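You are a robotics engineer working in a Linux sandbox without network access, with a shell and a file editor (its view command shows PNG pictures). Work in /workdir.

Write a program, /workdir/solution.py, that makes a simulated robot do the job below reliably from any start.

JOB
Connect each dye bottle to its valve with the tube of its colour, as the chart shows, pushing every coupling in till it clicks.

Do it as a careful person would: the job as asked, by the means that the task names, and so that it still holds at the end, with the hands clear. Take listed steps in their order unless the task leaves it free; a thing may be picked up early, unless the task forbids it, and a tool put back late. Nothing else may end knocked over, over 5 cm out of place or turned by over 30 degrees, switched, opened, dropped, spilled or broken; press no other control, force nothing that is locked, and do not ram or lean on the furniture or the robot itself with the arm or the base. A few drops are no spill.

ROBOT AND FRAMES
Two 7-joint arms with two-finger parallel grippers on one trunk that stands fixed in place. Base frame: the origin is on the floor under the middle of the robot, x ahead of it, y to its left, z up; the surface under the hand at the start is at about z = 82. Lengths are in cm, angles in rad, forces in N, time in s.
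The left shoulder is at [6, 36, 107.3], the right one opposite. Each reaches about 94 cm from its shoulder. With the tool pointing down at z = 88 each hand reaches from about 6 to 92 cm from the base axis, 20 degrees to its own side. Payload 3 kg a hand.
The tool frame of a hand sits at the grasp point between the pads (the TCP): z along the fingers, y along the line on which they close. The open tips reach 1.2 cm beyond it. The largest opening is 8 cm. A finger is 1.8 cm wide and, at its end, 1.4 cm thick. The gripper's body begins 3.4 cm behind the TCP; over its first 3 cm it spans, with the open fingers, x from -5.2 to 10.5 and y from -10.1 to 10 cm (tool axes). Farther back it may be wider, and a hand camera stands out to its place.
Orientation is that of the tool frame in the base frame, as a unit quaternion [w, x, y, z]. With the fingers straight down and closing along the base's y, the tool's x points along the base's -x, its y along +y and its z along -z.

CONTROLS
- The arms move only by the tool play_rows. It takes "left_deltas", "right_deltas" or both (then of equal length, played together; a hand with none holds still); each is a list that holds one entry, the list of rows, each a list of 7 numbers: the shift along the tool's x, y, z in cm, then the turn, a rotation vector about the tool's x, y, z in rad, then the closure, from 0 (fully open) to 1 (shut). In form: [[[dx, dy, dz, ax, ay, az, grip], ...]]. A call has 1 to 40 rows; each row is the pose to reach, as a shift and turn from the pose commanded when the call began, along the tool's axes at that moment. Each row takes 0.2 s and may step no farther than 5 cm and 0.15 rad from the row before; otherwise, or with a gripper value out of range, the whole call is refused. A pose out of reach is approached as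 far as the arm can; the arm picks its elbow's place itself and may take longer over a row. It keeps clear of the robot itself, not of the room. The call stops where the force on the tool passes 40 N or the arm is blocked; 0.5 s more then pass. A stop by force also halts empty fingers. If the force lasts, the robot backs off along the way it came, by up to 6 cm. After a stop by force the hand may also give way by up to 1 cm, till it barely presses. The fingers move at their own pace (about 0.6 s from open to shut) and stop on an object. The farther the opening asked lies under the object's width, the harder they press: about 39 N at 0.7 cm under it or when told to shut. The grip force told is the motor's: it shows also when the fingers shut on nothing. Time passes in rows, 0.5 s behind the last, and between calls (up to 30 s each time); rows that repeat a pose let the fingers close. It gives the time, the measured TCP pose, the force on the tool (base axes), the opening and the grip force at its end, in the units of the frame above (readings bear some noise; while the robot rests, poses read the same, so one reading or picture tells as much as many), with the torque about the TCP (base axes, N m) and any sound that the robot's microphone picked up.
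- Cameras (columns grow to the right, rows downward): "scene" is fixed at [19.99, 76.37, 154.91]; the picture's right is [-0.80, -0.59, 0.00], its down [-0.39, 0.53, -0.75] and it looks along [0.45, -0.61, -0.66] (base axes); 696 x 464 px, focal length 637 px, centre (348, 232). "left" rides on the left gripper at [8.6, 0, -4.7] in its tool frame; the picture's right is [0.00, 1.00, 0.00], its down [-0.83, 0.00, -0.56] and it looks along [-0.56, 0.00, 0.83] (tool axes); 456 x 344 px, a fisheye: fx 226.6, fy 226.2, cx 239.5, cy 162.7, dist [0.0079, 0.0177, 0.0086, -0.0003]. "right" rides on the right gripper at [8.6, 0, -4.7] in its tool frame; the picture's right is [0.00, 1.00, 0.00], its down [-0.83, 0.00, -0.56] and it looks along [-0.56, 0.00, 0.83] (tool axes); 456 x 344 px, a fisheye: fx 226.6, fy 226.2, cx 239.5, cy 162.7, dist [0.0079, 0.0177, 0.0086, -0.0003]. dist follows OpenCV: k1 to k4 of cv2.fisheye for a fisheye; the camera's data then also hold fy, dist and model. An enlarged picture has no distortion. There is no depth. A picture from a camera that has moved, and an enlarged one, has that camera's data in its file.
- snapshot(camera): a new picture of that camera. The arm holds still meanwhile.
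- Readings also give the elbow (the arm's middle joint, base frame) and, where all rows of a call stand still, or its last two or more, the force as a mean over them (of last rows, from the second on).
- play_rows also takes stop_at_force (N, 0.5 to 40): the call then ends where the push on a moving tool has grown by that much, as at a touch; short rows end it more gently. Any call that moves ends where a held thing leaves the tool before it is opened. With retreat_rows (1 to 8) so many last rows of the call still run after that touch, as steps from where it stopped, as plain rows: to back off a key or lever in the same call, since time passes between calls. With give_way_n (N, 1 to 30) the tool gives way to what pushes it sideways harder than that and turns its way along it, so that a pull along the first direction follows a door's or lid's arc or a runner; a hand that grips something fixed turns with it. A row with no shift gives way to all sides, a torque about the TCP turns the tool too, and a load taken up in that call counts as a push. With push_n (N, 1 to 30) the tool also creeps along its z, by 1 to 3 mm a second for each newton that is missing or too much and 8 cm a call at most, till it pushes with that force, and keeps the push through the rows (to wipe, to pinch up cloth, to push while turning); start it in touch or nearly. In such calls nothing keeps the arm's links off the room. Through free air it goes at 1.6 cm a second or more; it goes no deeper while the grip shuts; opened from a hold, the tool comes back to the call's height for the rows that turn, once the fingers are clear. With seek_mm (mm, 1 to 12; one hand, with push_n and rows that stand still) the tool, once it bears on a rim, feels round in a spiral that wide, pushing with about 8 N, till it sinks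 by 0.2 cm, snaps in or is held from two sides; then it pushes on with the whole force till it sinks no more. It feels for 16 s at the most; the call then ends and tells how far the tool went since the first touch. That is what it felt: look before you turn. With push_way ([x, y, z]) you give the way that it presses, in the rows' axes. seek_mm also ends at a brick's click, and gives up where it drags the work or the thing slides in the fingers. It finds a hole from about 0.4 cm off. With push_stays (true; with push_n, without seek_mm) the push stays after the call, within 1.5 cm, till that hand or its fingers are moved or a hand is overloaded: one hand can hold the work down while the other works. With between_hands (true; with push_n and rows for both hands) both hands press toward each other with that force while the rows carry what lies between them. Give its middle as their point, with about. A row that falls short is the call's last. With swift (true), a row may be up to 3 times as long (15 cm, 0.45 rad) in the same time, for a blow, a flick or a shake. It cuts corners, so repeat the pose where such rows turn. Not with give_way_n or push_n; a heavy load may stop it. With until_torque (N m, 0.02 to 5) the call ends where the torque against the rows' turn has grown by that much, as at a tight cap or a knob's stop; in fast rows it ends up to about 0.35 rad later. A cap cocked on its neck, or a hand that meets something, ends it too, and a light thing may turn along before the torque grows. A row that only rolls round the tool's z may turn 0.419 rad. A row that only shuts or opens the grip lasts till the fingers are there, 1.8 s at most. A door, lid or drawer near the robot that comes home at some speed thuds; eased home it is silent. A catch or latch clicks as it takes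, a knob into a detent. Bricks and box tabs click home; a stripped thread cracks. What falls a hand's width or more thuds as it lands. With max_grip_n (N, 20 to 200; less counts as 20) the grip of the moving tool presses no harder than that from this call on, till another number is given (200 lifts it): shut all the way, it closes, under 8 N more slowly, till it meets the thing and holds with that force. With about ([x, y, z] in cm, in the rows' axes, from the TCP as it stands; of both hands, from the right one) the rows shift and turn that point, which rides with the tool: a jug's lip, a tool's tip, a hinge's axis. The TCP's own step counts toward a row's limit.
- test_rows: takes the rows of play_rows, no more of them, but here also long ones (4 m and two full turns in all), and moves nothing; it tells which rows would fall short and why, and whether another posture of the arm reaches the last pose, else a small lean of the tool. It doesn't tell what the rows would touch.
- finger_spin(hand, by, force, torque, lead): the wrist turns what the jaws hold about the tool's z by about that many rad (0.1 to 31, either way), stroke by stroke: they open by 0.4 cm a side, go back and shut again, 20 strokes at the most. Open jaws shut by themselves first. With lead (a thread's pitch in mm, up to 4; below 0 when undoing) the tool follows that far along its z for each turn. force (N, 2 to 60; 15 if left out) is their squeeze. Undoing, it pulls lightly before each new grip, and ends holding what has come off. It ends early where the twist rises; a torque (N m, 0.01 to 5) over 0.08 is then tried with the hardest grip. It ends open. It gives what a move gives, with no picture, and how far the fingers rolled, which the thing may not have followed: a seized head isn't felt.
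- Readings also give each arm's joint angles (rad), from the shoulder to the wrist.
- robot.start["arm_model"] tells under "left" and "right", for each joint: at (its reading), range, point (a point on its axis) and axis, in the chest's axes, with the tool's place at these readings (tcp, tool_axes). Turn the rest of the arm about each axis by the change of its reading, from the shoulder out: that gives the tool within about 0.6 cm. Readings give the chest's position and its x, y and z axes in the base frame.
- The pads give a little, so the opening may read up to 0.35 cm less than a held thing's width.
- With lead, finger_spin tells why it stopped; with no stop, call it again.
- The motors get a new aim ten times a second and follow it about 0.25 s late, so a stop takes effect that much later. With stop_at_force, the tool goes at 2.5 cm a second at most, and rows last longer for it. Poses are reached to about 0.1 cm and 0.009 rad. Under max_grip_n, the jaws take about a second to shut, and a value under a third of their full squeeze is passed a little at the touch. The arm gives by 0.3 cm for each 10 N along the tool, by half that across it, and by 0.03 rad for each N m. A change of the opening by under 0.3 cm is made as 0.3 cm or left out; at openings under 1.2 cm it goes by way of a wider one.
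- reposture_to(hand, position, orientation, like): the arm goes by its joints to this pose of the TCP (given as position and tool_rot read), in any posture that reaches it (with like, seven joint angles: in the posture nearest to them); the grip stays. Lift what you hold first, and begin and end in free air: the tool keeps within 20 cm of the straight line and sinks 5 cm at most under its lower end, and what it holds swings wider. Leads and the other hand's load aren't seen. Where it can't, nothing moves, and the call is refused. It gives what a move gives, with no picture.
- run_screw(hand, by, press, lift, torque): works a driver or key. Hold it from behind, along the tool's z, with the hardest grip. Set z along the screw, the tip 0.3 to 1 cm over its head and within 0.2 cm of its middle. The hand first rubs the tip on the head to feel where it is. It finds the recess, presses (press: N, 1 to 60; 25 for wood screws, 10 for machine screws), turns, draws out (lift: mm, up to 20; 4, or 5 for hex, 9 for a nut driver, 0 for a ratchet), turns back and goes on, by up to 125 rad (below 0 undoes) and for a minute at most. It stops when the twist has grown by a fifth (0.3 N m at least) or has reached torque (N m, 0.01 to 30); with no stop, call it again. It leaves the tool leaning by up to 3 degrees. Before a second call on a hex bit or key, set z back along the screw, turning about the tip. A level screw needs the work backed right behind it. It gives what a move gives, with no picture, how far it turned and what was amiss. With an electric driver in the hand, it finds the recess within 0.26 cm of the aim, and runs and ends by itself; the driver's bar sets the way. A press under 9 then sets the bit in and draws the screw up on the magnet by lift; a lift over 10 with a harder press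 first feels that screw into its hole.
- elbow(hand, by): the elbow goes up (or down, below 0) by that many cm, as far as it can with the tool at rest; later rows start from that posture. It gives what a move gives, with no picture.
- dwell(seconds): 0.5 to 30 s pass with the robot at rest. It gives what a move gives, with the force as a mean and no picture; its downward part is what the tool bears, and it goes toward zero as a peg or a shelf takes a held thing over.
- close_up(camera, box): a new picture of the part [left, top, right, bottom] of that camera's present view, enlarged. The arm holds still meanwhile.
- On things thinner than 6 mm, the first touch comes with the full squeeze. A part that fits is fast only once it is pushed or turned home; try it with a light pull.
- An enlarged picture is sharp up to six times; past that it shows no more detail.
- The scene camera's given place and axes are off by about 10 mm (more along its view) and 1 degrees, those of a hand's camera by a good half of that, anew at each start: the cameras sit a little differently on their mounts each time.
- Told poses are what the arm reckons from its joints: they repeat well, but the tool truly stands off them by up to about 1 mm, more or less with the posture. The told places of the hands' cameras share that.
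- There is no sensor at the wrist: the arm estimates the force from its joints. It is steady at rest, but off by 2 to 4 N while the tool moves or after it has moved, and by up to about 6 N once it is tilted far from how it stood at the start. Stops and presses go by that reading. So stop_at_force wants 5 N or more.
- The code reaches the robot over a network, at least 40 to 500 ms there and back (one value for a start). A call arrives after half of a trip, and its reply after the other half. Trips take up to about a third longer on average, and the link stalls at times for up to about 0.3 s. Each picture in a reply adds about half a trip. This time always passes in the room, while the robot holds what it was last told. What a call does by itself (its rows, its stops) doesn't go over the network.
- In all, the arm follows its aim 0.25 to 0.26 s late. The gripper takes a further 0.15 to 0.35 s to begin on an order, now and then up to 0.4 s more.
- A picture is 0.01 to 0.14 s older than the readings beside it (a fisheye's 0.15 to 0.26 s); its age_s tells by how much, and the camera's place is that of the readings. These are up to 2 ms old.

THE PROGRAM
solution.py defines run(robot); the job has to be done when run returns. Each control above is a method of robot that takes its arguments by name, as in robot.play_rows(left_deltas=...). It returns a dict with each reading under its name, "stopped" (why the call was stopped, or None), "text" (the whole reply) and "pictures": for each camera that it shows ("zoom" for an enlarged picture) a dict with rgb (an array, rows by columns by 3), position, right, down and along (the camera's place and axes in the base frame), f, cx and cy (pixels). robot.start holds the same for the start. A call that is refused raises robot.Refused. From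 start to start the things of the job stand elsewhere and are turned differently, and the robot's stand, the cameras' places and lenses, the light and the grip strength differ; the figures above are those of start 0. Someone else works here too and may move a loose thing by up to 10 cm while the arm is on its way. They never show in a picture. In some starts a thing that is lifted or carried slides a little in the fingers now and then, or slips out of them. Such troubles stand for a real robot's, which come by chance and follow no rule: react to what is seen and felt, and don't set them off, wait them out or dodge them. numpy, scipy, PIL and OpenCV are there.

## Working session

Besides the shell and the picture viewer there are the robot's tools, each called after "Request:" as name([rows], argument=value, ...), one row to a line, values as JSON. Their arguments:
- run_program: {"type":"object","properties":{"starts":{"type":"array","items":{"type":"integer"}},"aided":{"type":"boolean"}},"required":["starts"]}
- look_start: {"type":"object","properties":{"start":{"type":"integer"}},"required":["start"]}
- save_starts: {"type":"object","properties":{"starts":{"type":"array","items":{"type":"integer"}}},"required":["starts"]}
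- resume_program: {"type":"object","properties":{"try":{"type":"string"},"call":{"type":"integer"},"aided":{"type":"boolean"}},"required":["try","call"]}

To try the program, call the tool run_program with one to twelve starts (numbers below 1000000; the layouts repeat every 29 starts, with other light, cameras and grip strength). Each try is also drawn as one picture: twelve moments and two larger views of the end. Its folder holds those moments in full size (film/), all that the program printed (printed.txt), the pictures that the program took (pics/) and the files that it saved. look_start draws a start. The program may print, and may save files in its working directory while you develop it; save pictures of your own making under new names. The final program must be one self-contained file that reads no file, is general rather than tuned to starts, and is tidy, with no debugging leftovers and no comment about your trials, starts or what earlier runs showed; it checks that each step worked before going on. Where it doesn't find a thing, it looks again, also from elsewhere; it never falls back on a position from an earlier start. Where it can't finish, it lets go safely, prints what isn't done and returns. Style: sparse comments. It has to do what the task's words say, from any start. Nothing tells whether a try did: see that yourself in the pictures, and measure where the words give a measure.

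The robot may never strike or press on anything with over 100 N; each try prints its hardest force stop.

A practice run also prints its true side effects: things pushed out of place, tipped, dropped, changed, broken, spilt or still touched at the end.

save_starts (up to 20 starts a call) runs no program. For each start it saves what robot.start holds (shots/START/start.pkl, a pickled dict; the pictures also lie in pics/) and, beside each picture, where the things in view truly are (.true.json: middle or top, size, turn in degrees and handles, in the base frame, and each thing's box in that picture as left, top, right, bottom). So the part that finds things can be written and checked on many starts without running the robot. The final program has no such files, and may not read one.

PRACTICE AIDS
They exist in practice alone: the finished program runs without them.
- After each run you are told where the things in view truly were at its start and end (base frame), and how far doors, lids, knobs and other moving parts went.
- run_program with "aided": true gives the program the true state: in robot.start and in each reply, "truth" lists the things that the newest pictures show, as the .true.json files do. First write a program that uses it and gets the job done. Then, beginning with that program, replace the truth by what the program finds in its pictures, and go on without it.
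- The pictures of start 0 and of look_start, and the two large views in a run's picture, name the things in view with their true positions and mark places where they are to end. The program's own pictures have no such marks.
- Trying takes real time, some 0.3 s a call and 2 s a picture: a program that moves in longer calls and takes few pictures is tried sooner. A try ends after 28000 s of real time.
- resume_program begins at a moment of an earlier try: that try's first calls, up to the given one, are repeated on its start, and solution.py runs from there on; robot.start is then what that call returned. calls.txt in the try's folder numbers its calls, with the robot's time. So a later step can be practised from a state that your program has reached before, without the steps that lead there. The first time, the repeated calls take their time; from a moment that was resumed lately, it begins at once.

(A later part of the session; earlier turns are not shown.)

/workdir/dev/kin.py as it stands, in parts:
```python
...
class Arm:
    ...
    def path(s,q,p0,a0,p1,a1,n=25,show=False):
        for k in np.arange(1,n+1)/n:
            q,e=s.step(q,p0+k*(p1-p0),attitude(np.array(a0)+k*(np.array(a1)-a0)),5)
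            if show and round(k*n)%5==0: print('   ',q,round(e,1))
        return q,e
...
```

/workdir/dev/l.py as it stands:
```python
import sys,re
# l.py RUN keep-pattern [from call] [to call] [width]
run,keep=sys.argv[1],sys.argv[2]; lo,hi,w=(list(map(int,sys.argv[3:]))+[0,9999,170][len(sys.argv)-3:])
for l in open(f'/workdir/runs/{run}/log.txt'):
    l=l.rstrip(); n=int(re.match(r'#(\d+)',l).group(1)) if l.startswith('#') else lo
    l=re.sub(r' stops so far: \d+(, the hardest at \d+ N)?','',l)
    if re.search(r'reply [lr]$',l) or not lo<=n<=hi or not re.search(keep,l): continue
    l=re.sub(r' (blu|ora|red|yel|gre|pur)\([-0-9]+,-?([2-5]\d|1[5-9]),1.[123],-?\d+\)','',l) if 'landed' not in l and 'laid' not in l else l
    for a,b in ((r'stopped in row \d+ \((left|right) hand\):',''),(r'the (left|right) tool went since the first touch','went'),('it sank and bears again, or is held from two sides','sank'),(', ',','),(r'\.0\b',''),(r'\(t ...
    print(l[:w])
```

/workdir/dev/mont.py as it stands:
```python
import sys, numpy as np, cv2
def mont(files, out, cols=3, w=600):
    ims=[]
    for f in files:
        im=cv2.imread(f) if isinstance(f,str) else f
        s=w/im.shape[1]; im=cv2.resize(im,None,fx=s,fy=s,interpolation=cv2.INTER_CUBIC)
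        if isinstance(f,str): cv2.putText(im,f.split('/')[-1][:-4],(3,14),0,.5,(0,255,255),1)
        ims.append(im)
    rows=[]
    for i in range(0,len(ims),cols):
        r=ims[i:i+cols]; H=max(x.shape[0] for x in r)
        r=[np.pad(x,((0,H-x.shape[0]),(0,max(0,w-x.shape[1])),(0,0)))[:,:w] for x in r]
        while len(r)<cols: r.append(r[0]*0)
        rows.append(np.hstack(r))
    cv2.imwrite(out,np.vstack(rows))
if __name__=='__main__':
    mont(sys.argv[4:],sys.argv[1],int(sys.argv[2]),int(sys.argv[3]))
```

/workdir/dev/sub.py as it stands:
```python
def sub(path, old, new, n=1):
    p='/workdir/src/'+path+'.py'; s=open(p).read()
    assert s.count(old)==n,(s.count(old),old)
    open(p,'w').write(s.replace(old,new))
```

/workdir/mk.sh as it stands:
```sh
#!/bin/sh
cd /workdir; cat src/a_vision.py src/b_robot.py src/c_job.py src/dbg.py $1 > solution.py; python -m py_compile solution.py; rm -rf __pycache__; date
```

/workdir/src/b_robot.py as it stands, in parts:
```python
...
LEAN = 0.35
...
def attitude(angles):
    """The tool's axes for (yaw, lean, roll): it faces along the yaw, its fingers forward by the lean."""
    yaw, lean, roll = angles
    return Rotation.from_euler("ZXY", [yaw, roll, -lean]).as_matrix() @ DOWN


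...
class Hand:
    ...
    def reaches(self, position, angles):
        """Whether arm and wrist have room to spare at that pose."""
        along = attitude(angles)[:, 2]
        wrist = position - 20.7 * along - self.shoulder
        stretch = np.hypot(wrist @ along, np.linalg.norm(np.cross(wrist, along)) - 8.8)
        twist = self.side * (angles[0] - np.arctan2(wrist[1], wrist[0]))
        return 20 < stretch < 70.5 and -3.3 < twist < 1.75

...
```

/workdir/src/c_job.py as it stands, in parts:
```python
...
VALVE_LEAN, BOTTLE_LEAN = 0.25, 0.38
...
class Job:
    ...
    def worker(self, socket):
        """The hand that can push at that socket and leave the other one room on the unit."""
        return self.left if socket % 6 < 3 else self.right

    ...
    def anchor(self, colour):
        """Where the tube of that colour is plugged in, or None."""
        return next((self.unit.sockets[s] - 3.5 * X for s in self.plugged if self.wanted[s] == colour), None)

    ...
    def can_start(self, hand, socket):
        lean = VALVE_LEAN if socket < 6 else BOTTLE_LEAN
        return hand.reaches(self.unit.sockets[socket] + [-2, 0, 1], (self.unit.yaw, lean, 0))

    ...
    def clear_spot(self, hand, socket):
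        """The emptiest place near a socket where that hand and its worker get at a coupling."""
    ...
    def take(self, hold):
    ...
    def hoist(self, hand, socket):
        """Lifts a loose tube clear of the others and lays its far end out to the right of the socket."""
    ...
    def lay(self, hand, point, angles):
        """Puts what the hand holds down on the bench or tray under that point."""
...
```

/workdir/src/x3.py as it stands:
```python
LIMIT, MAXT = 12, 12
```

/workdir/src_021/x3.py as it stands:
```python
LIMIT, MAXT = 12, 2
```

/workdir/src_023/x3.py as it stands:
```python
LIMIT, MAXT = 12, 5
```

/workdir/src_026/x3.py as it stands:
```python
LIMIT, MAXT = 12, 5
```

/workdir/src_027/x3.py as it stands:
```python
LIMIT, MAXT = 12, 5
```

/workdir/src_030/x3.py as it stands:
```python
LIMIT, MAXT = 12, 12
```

```bash
cd /workdir && cat > /tmp/s4.py <<'E'
import glob,re,ast,numpy as np,collections
R=collections.defaultdict(list)
for r in sorted(glob.glob('/workdir/runs/02[67]_*')+glob.glob('/workdir/runs/030_*')):
    L=open(r+'/log.txt').read().split('\n'); st=r.split('start')[1]; ho=False
    for l in L:
        m=re.search(r'ADVANCE \w+ (\d+) (\w+) (\S+)',l)
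        if m: s=int(m.group(1)); ho=(m.group(2)=='left')!=(s%6<3) and m.group(3)=='0'; d=None; n=0; yaw0=None; sh=None
        if not ho: continue
        m=re.search(r' (in|pressed) (True |False )?\[(\S+),',l)
        if m and sh is None: d=float(m.group(3)); n+=m.group(1)=='pressed'
        m=re.search(r' track (\[.*?\]) (\S+)',l)
        if m:
            if d is None: yaw0=float(m.group(2))
            else: sh=eval(m.group(1))[0]-np.radians(float(m.group(2))-yaw0)*(2.5-s%6)*4.2
        m=re.search(r' inside .*\] (\S+) \[(\S+),',l)
        if m and sh is not None: R[s].append((st,n,d,round(sh,2),float(m.group(2)))); ho=False
for s in sorted(R):
    A=np.array([x[1:] for x in R[s]]); print(s,len(A),'presses/depth/slide/inside',np.percentile(A,[0,20,50,80,100],axis=0).T.round(2).tolist())
    print('   ',[(x[0],*map(float,x[1:])) for x in R[s] if x[3]>.15 or x[4]<.25])
E
python /tmp/s4.py
```

```text
1 36 presses/depth/slide/inside [[1.0, 1.0, 1.0, 2.0, 2.0], [0.43, 0.55, 0.6, 0.63, 0.74], [-0.3, -0.05, 0.04, 0.12, 0.41], [0.6, 0.62, 0.67, 0.7, 0.8]]
    [('33', 2.0, 0.43, 0.17, 0.61), ('42', 1.0, 0.74, 0.41, 0.62), ('70', 1.0, 0.59, 0.19, 0.61), ('80', 2.0, 0.47, 0.22, 0.63), ('81', 1.0, 0.7, 0.2, 0.67), ('103', 1.0, 0.6, 0.18, 0.71)]
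2 32 presses/depth/slide/inside [[1.0, 1.0, 1.0, 2.0, 2.0], [0.44, 0.56, 0.58, 0.65, 0.78], [-0.28, -0.04, 0.04, 0.13, 0.3], [0.51, 0.61, 0.67, 0.73, 0.77]]
    [('72', 1.0, 0.73, 0.2, 0.69), ('80', 2.0, 0.57, 0.25, 0.73), ('81', 1.0, 0.62, 0.3, 0.68), ('101', 1.0, 0.58, 0.19, 0.63), ('106', 1.0, 0.71, 0.16, 0.73)]
4 31 presses/depth/slide/inside [[0.0, 1.0, 1.0, 2.0, 2.0], [0.39, 0.57, 0.61, 0.67, 0.8], [-0.23, -0.08, 0.04, 0.09, 0.27], [0.39, 0.63, 0.66, 0.7, 1.12]]
    [('62', 2.0, 0.8, 0.27, 0.66), ('67', 1.0, 0.57, 0.18, 1.12), ('110', 2.0, 0.57, 0.16, 0.5)]
5 20 presses/depth/slide/inside [[1.0, 1.0, 1.0, 2.0, 4.0], [0.41, 0.59, 0.66, 0.72, 1.01], [-0.43, -0.09, 0.08, 0.36, 0.48], [-0.98, 0.5, 0.66, 0.74, 1.41]]
    [('59', 2.0, 0.66, 0.21, 0.62), ('63', 4.0, 0.61, 0.36, 1.41), ('67', 1.0, 0.7, 0.38, 0.57), ('73', 1.0, 1.01, 0.43, 0.72), ('74', 2.0, 0.67, 0.29, 0.61), ('102', 2.0, 0.65, 0.48, -0.98), ('104', 1.0, 0.67, 0.41, 0.39), ('107', 2.0, 0.41, 0.08, -0.65), ('107', 1.0, 0.8, -0.43, -0.05)]
6 6 presses/depth/slide/inside [[1.0, 1.0, 1.5, 2.0, 2.0], [0.56, 0.57, 0.57, 0.58, 0.89], [-0.06, 0.08, 0.18, 0.2, 0.39], [0.55, 0.56, 0.57, 0.58, 0.6]]
    [('33', 2.0, 0.58, 0.2, 0.55), ('47', 1.0, 0.57, 0.17, 0.56), ('72', 1.0, 0.89, 0.39, 0.56), ('105', 2.0, 0.58, 0.18, 0.6)]
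7 1 presses/depth/slide/inside [[2.0, 2.0, 2.0, 2.0, 2.0], [0.55, 0.55, 0.55, 0.55, 0.55], [0.1, 0.1, 0.1, 0.1, 0.1], [0.65, 0.65, 0.65, 0.65, 0.65]]
    []
8 25 presses/depth/slide/inside [[1.0, 1.0, 1.0, 2.0, 6.0], [0.38, 0.55, 0.59, 0.62, 0.72], [-0.12, -0.04, 0.04, 0.12, 0.27], [0.33, 0.62, 0.65, 0.72, 0.77]]
    [('80', 1.0, 0.61, 0.16, 0.72), ('81', 1.0, 0.7, 0.27, 0.57)]
11 1 presses/depth/slide/inside [[1.0, 1.0, 1.0, 1.0, 1.0], [0.85, 0.85, 0.85, 0.85, 0.85], [0.37, 0.37, 0.37, 0.37, 0.37], [0.68, 0.68, 0.68, 0.68, 0.68]]
    [('67', 1.0, 0.85, 0.37, 0.68)]
```

```bash
cd /workdir && for r in 030_start111 026_start63 026_start42; do n=$(grep -m1 "can't reach" runs/$r/log.txt | sed 's/#\([0-9]*\).*/\1/'); echo $r $n; python dev/l.py $r "." $((n-12)) $((n+12)) 260; done
```

```text
030_start111 373
#365 p65 t763 posture left [.894,-1.061,-.85,2.574,-.815,1.292,.494] [-.058,-.661,-.106,2.641,-.044,.962,-.126] [-.04,-.03,-.05]
#365 p65 t763 PLUGGED 3
#367 p65 t766 survey right [-8.98,-17.17,17.49]
#368 p66 t766 seen purple [44.69,-20.44,82.97] [.13,-.99,.04] [-9.72,-12.81,-1.55] 0 False [.26,.35]
#368 p66 t766 ADVANCE purple 11 right 0 .35
#371 p67 t772 near purple [44.79,-20.33,82.83] [.16,-.99,.01] .94
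#373 p67 t776 TROUBLE the right hand can't reach [ 44.5 -19.8 85.8] [[-.056,-.66,-.108,2.639,-.045,.962,-.124],[-2.353,.03,2.824,2.637,-.716,.637,2.072]]
#378 p67 t791 posture right [-2.335,1.131,2.107,2.402,-.93,1.374,.19] [-.15,-.489,-.367,2.478,-.096,.951,-.443] [.05,.06,.02]
#380 p68 t796 track [.13,-.08,0] -.16 [4,5,8,10,11] 5 6 False
#381 p68 t799 survey right [-9.03,-12.63,17.43]
#382 p69 t799 seen purple [44.64,-20.51,82.98] [.24,-.97,-.04] [-10.05,-12.69,-1.54] 0 False [.09,.09]
#382 p69 t799 seen purple [42.3,-9.97,82.86] [.84,-.54,0] [-12.42,-2.16,-1.66] 1.2 False [.39,.39]
#382 p69 t799 ADVANCE purple 11 right 0 1.59
#385 p70 t804 near purple [42.36,-9.85,82.61] [.88,-.47,-.05] .22
#385 p70 t804 TROUBLE the purple coupling is not as it seemed [[-.056,-.66,-.108,2.641,-.045,.962,-.124],[-.227,-.042,.915,2.615,-.674,.532,1.834]]
026_start63 375
#369 p57 t690 posture left [.787,-1.073,-.956,2.482,-.859,1.316,.274] [-.124,-.567,-.279,2.553,-.103,.955,-.323] [-.05,.01,-.02]
#369 p57 t690 PLUGGED 3
#371 p57 t693 survey right [-8.88,-17.03,17.44]
#372 p58 t693 seen purple [36.52,-15.93,82.99] [.45,-.89,-.02] [-12.29,-18.64,-1.56] 0 False [0,.09]
#372 p58 t693 ADVANCE purple 11 right 0 .09
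#375 p58 t698 TROUBLE the right hand can't reach [ 36.2 -15.5 90.7] [[-.124,-.567,-.279,2.553,-.103,.955,-.321],[-2.161,.274,2.84,2.775,-.649,.759,2.079]]
#378 p58 t708 posture right [-2.236,1.169,2.204,2.519,-.913,1.386,.421] [-.077,-.618,-.227,2.599,-.084,.956,-.237] [-.02,.03,-.03]
#379 p58 t711 survey right [-9.08,-18.71,17.37]
#380 p59 t711 seen purple [36.55,-15.93,83] [.47,-.88,-.03] [-12.25,-18.63,-1.55] 0 False [0,.09]
#380 p59 t711 ADVANCE purple 11 right 0 2.59
#383 p60 t715 near purple [36.68,-15.84,82.81] [.45,-.89,-.01] .96
#386 p60 t720 touch right 0 .09 [-.89,.37,0] 3.33 True [0,.1,-.07] [-.932,-.368,1.765,2.819,-.014,.307,1.744]
#387 p60 t722 width 1.29
026_start42 357
#349 p53 t697 posture left [.763,-1.07,-1.028,2.416,-.876,1.316,.157] [-.075,-.504,-.433,2.484,-.133,.953,-.414] [.04,.05,-.01]
#349 p53 t697 PLUGGED 3
#351 p53 t700 survey right [-9.06,-17.22,17.45]
#352 p54 t700 seen purple [35.46,-11.77,83.01] [.21,-.98,-.02] [-13.37,-19.48,-1.55] 0 False [0,.79]
#352 p54 t700 ADVANCE purple 11 right 0 .79
#355 p55 t705 near purple [35.52,-11.7,82.67] [.2,-.98,-.02] .98
#357 p55 t708 TROUBLE the right hand can't reach [ 35.1 -11.3 85.6] [[-.075,-.506,-.433,2.485,-.134,.951,-.412],[-2.082,.127,2.84,2.749,-.705,.611,2.082]]
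#362 p55 t718 survey right [-9.09,-19.48,17.34]
#363 p56 t718 seen purple [35.46,-11.79,83.08] [.18,-.98,.01] [-13.37,-19.5,-1.48] 0 False [0,.79]
#363 p56 t718 ADVANCE purple 11 right 0 3.29
#366 p56 t724 TROUBLE the right hand can't reach [ 35. -11.4 90.8] [[-.075,-.506,-.433,2.485,-.134,.951,-.412],[-2.016,.227,2.81,2.726,-.681,.763,2.087]]
#369 p56 t732 posture right [-2.159,1.164,2.241,2.559,-.899,1.379,.539] [-.058,-.654,-.122,2.637,-.04,.962,-.154] [-.01,.04,-.02]
```

```bash
cd /workdir && cat > /tmp/s5.py <<'E'
exec(open('/workdir/dev/off.py').read())
R=[]
for r in sorted(glob.glob('/workdir/runs/02[67]_*')+glob.glob('/workdir/runs/030_*')):
    pos=None
    for l in open(r+'/log.txt'):
        m=re.search(r' near \w+ (\[.*?\])',l)
        if m: pos=np.array(eval(m.group(1)))
        m=re.search(r' touch (\w+) (\S+) (\S+) (\[.*?\]) \S+ (?:True |False )?(\[.*?\]) (\[.*?\])',l)
        if m and m.group(2)=='0' and pos is not None:
            side=1 if m.group(1)=='left' else -1; a=np.array(eval(m.group(4))); q=np.array(eval(m.group(6)))
            w=pos-20.7*attitude(a)[:,2]-[6,36*side,107.3]
            R.append((side*(a[0]-np.arctan2(w[1],w[0])),np.hypot(w[0],w[1]),a[0],a[1],*q[[0,2,3,6]],side,float(r.split('start')[1]))); pos=None
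A=np.array(R); A=A[np.argsort(-A[:,0])]
print('twist dist yaw lean q1 q3 q4 q7 side start'); print(A[(A[:,0]>1.2)|(np.abs(A[:,7])>1.85)]); print(len(A))
E
python /tmp/s5.py
```

```text
twist dist yaw lean q1 q3 q4 q7 side start
[[ 1.73 48.02 -1.04 ...  2.01 -1.   64.  ]
 [ 1.73 48.33 -1.03 ...  2.08 -1.   73.  ]
 [ 1.73 39.21 -1.06 ...  1.77 -1.   70.  ]
 ...
 [-2.64 49.12 -3.25 ... -2.64  1.   66.  ]
 [-2.65 46.96 -3.19 ... -2.72  1.   66.  ]
 [-2.72 47.44 -3.27 ... -2.92  1.   66.  ]]
455
```

```bash
cd /workdir && sed -i 's/^print(.twist.*/np.set_printoptions(threshold=100000); print("twist dist yaw lean q1 q3 q4 q7 side start"); print(A[(A[:,0]>1.1)][::2]); print(len(A),(A[:,0]>1.1).sum())/' /tmp/s5.py; python /tmp/s5.py
```

```text
twist dist yaw lean q1 q3 q4 q7 side start
[[  1.73  48.02  -1.04   0.38   1.32  -0.68   2.44   2.01  -1.    64.  ]
 [  1.73  39.21  -1.06   0.36  -1.18   1.87   2.74   1.77  -1.    70.  ]
 [  1.71  41.31  -1.05   0.36  -1.25   1.96   2.68   1.73  -1.   109.  ]
 [  1.7   41.26  -1.02   0.36  -1.27   1.98   2.68   1.77  -1.   110.  ]
 [  1.7   40.46  -1.11   0.4   -1.26   1.91   2.71   1.64  -1.   109.  ]
 [  1.69  41.58  -1.18   0.38  -1.44   1.97   2.67   1.76  -1.   104.  ]
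 [  1.68  44.69  -1.16   0.37  -1.38   1.97   2.56   1.49  -1.    67.  ]
 [  1.68  39.44  -1.24   0.38  -1.43   1.89   2.73   1.74  -1.    72.  ]
 [  1.67  38.96  -1.22   0.39  -1.38   1.87   2.75   1.74  -1.   101.  ]
 [  1.67  41.11  -0.98   0.37  -1.27   1.97   2.68   1.76  -1.    81.  ]
 [  1.67  41.05  -1.02   0.37  -1.32   1.97   2.69   1.76  -1.   111.  ]
 [  1.65  34.02  -1.04   0.36  -0.87   1.75   2.86   1.18  -1.    63.  ]
 [  1.64  41.93  -0.88   0.37  -1.12   1.96   2.65   1.48  -1.   106.  ]
 [  1.64  46.6   -1.04   0.4   -1.5    2.11   2.5    1.59  -1.   102.  ]
 [  1.63  35.28  -0.87   0.35  -0.89   1.67   2.86   1.8   -1.    69.  ]
 [  1.63  49.05  -0.87   0.37   0.98  -0.3    2.39   2.09  -1.   104.  ]
 [  1.62  40.69  -0.69   0.35  -1.05   1.98   2.69   1.75  -1.    34.  ]
 [  1.62  42.08  -0.85   0.37  -1.13   1.98   2.65   1.46  -1.    77.  ]
 [  1.61  67.33   0.71   0.36   0.86   0.01   1.68   1.93   1.    75.  ]
 [  1.6   54.95  -0.97   0.4    0.68  -0.12   2.18   2.06  -1.    74.  ]
 [  1.6   38.42  -1.     0.36  -1.27   1.87   2.77   1.77  -1.   101.  ]
 [  1.6   40.33  -1.03   0.37  -1.35   1.94   2.71   1.66  -1.    68.  ]
 [  1.59  43.51  -0.67   0.36  -1.01   1.99   2.6    1.46  -1.   100.  ]
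 [  1.59  45.19  -0.99   0.37   0.94  -0.43   2.52   2.07  -1.    66.  ]
 [  1.59  36.45  -0.9    0.37  -0.92   1.7    2.83   1.49  -1.    42.  ]
 [  1.58  36.42  -1.06   0.37  -1.15   1.82   2.81   1.36  -1.   110.  ]
 [  1.58  43.82  -1.04   0.36  -1.37   2.     2.58   1.31  -1.    59.  ]
 [  1.57  40.96  -1.09   0.38  -1.33   1.89   2.69   1.41  -1.    64.  ]
 [  1.56  32.62  -0.97   0.33  -0.84   1.54   2.95   1.5   -1.    34.  ]
 [  1.56  53.14  -0.83   0.37   0.67  -0.01   2.24   2.06  -1.   103.  ]
 [  1.56  47.04  -0.86   0.36   0.87  -0.26   2.45   2.08  -1.    59.  ]
 [  1.56  39.25  -1.16   0.39  -1.53   1.86   2.73   1.9   -1.    64.  ]
 [  1.54  33.93  -0.74   0.37  -0.65   1.77   2.83   0.9   -1.   100.  ]
 [  1.54  46.64  -0.84   0.35   0.95  -0.34   2.48   2.01  -1.   102.  ]
 [  1.53  33.94  -0.74   0.35  -0.68   1.48   2.91   1.73  -1.   100.  ]
 [  1.51  50.22  -1.24   0.36   0.08   0.1    2.34   2.08  -1.   107.  ]
 [  1.5   47.4   -1.05   0.37   0.49  -0.14   2.44   2.09  -1.    33.  ]
 [  1.49  36.43  -0.98   0.37  -1.32   1.78   2.81   1.84  -1.   101.  ]
 [  1.48  50.35  -0.98   0.35   0.33   0.09   2.33   2.08  -1.    31.  ]
 [  1.47  34.77  -1.12   0.38  -1.31   1.64   2.88   1.75  -1.    77.  ]
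 [  1.45  40.38  -1.     0.36  -1.47   1.97   2.71   1.42  -1.   102.  ]
 [  1.45  37.14  -0.93   0.42  -1.35   1.81   2.79   1.8   -1.   110.  ]
 [  1.44  51.41  -1.02   0.36   0.32   0.01   2.29   1.99  -1.    47.  ]
 [  1.42  34.75  -1.02   0.38  -1.32   1.7    2.88   1.7   -1.   106.  ]
 [  1.42  41.29  -0.96   0.36   0.7   -0.38   2.62   2.08  -1.    73.  ]
 [  1.42  49.16  -1.14   0.36  -0.04   0.21   2.36   2.08  -1.   105.  ]
 [  1.41  32.68  -1.11   0.36  -1.23   1.84   2.87   0.81  -1.   109.  ]
 [  1.4   41.03  -0.95   0.35   0.72  -0.41   2.63   2.06  -1.    73.  ]
 [  1.39  49.63  -1.04   0.38   0.26  -0.02   2.35   2.01  -1.    47.  ]
 [  1.38  46.38  -0.96   0.37   0.18   0.12   2.44   2.08  -1.    61.  ]
 [  1.35  50.24  -0.97   0.37  -0.04   0.32   2.31   2.07  -1.   107.  ]
 [  1.34  45.26  -0.84   0.4   -1.61   2.13   2.55   1.36  -1.    66.  ]
 [  1.33  40.58  -0.96   0.37  -1.47   2.     2.67   0.96  -1.    65.  ]
 [  1.32  49.85  -0.95   0.36   0.14   0.13   2.33   2.01  -1.    49.  ]
 [  1.32  34.9   -0.95   0.35  -1.26   1.56   2.87   1.7   -1.   110.  ]
 [  1.31  49.04  -1.04   0.37   0.05   0.1    2.37   1.98  -1.    49.  ]
 [  1.3   33.29  -1.04   0.37  -1.36   1.88   2.87   0.83  -1.   111.  ]
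 [  1.3   44.06  -1.1    0.38   0.06   0.     2.51   2.07  -1.   105.  ]
 [  1.28  46.85  -0.91   0.36  -0.07   0.33   2.43   2.02  -1.    74.  ]
 [  1.26  33.02  -0.98   0.36  -1.12   1.2    2.85   2.07  -1.    81.  ]
 [  1.25  45.84  -0.88   0.36  -0.07   0.31   2.46   2.    -1.   104.  ]
 [  1.22  46.39  -0.98   0.32  -0.07   0.19   2.46   1.89  -1.    31.  ]
 [  1.18  39.78  -0.96   0.32  -0.5    0.55   2.64   1.96  -1.    65.  ]
 [  1.18  32.41  -1.05   0.35  -1.2    1.11   2.84   2.08  -1.    72.  ]
 [  1.16  38.41  -0.68   0.4   -1.49   1.98   2.77   1.3   -1.   108.  ]
 [  1.15  37.96  -0.95   0.35   0.28  -0.26   2.7    1.96  -1.    65.  ]
 [  1.14  32.1   -1.     0.37  -1.17   1.07   2.85   2.06  -1.   101.  ]]
455 134
```

```bash
cd /workdir && cat > /tmp/e5.py <<'E'
import sys; sys.path.insert(0,'/workdir/dev')
from sub import sub
sub('c_job','''    def can_start(self, hand, socket):
        lean = VALVE_LEAN if socket < 6 else BOTTLE_LEAN
        return hand.reaches(''','''    def can_start(self, hand, socket):
        """Whether that hand may set a coupling in; at an outer valve the unit turns unless it is held."""
        if socket in (0, 5) and hand is not self.worker(socket):
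            return False
        lean = VALVE_LEAN if socket < 6 else BOTTLE_LEAN
        return hand.reaches(''')
sub('c_job','''            if ahead or not self.can_start(hand, socket):
                spot = self.clear_spot(hand, socket)
                self.take(hold)
                self.lay(hand, spot - min(ahead, spot[0] - self.edge - 3) * X, (self.unit.yaw, LEAN, 0))
                return
            self.take(hold)
            if self.anchor(hold.target.colour) is None:
                self.hoist(hand, socket)
            if hand is not worker:
''','''            spot = self.clear_spot(hand, socket) if ahead or not self.can_start(hand, socket) else None
            self.take(hold)
            if not ahead and self.anchor(hold.target.colour) is None:
                self.hoist(hand, socket)
            if spot is not None:
                return self.lay(hand, spot - min(ahead, spot[0] - self.edge - 3) * X, (self.unit.yaw, LEAN, 0))
            if hand is not worker:
''')
E
python /tmp/e5.py; python dev/l.py 030_start102 "ADVANCE|PLUGGED" 560 700 100; python dev/resume.py 030_start102 "[0,7,1,9,2,6,3,11,4,8]" "[]" 12 4 "self.hints['orange']=np.array([63.6,24.5,83]); self.left.yaw=0" && ./mk.sh src/x8.py
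```

```text
#566 p92 t1073 ADVANCE blue 8 right 0 .9 TRUE ([58.2,-9.4,84.6],-1,0) ([55.4,-26.9,83.2],-37,1)
#628 p101 t1196 PLUGGED 8
#631 p102 t1200 ADVANCE orange 5 left 0 .93 TRUE ([63.6,26.4,83.2],1,0) ([63.5,22.5,83.2],1,0)
#692 p114 t1314 ADVANCE orange 5 right 0 1.5 TRUE ([56.8,-13.7,83.2],-10,13) ([46.2,-27.7,82.7],-59,
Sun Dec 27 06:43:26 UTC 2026
```

```bash
cd /workdir && ./mk.sh src/x3.py && rm -rf src_036 && cp -r src src_036
```

```text
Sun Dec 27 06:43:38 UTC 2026
```

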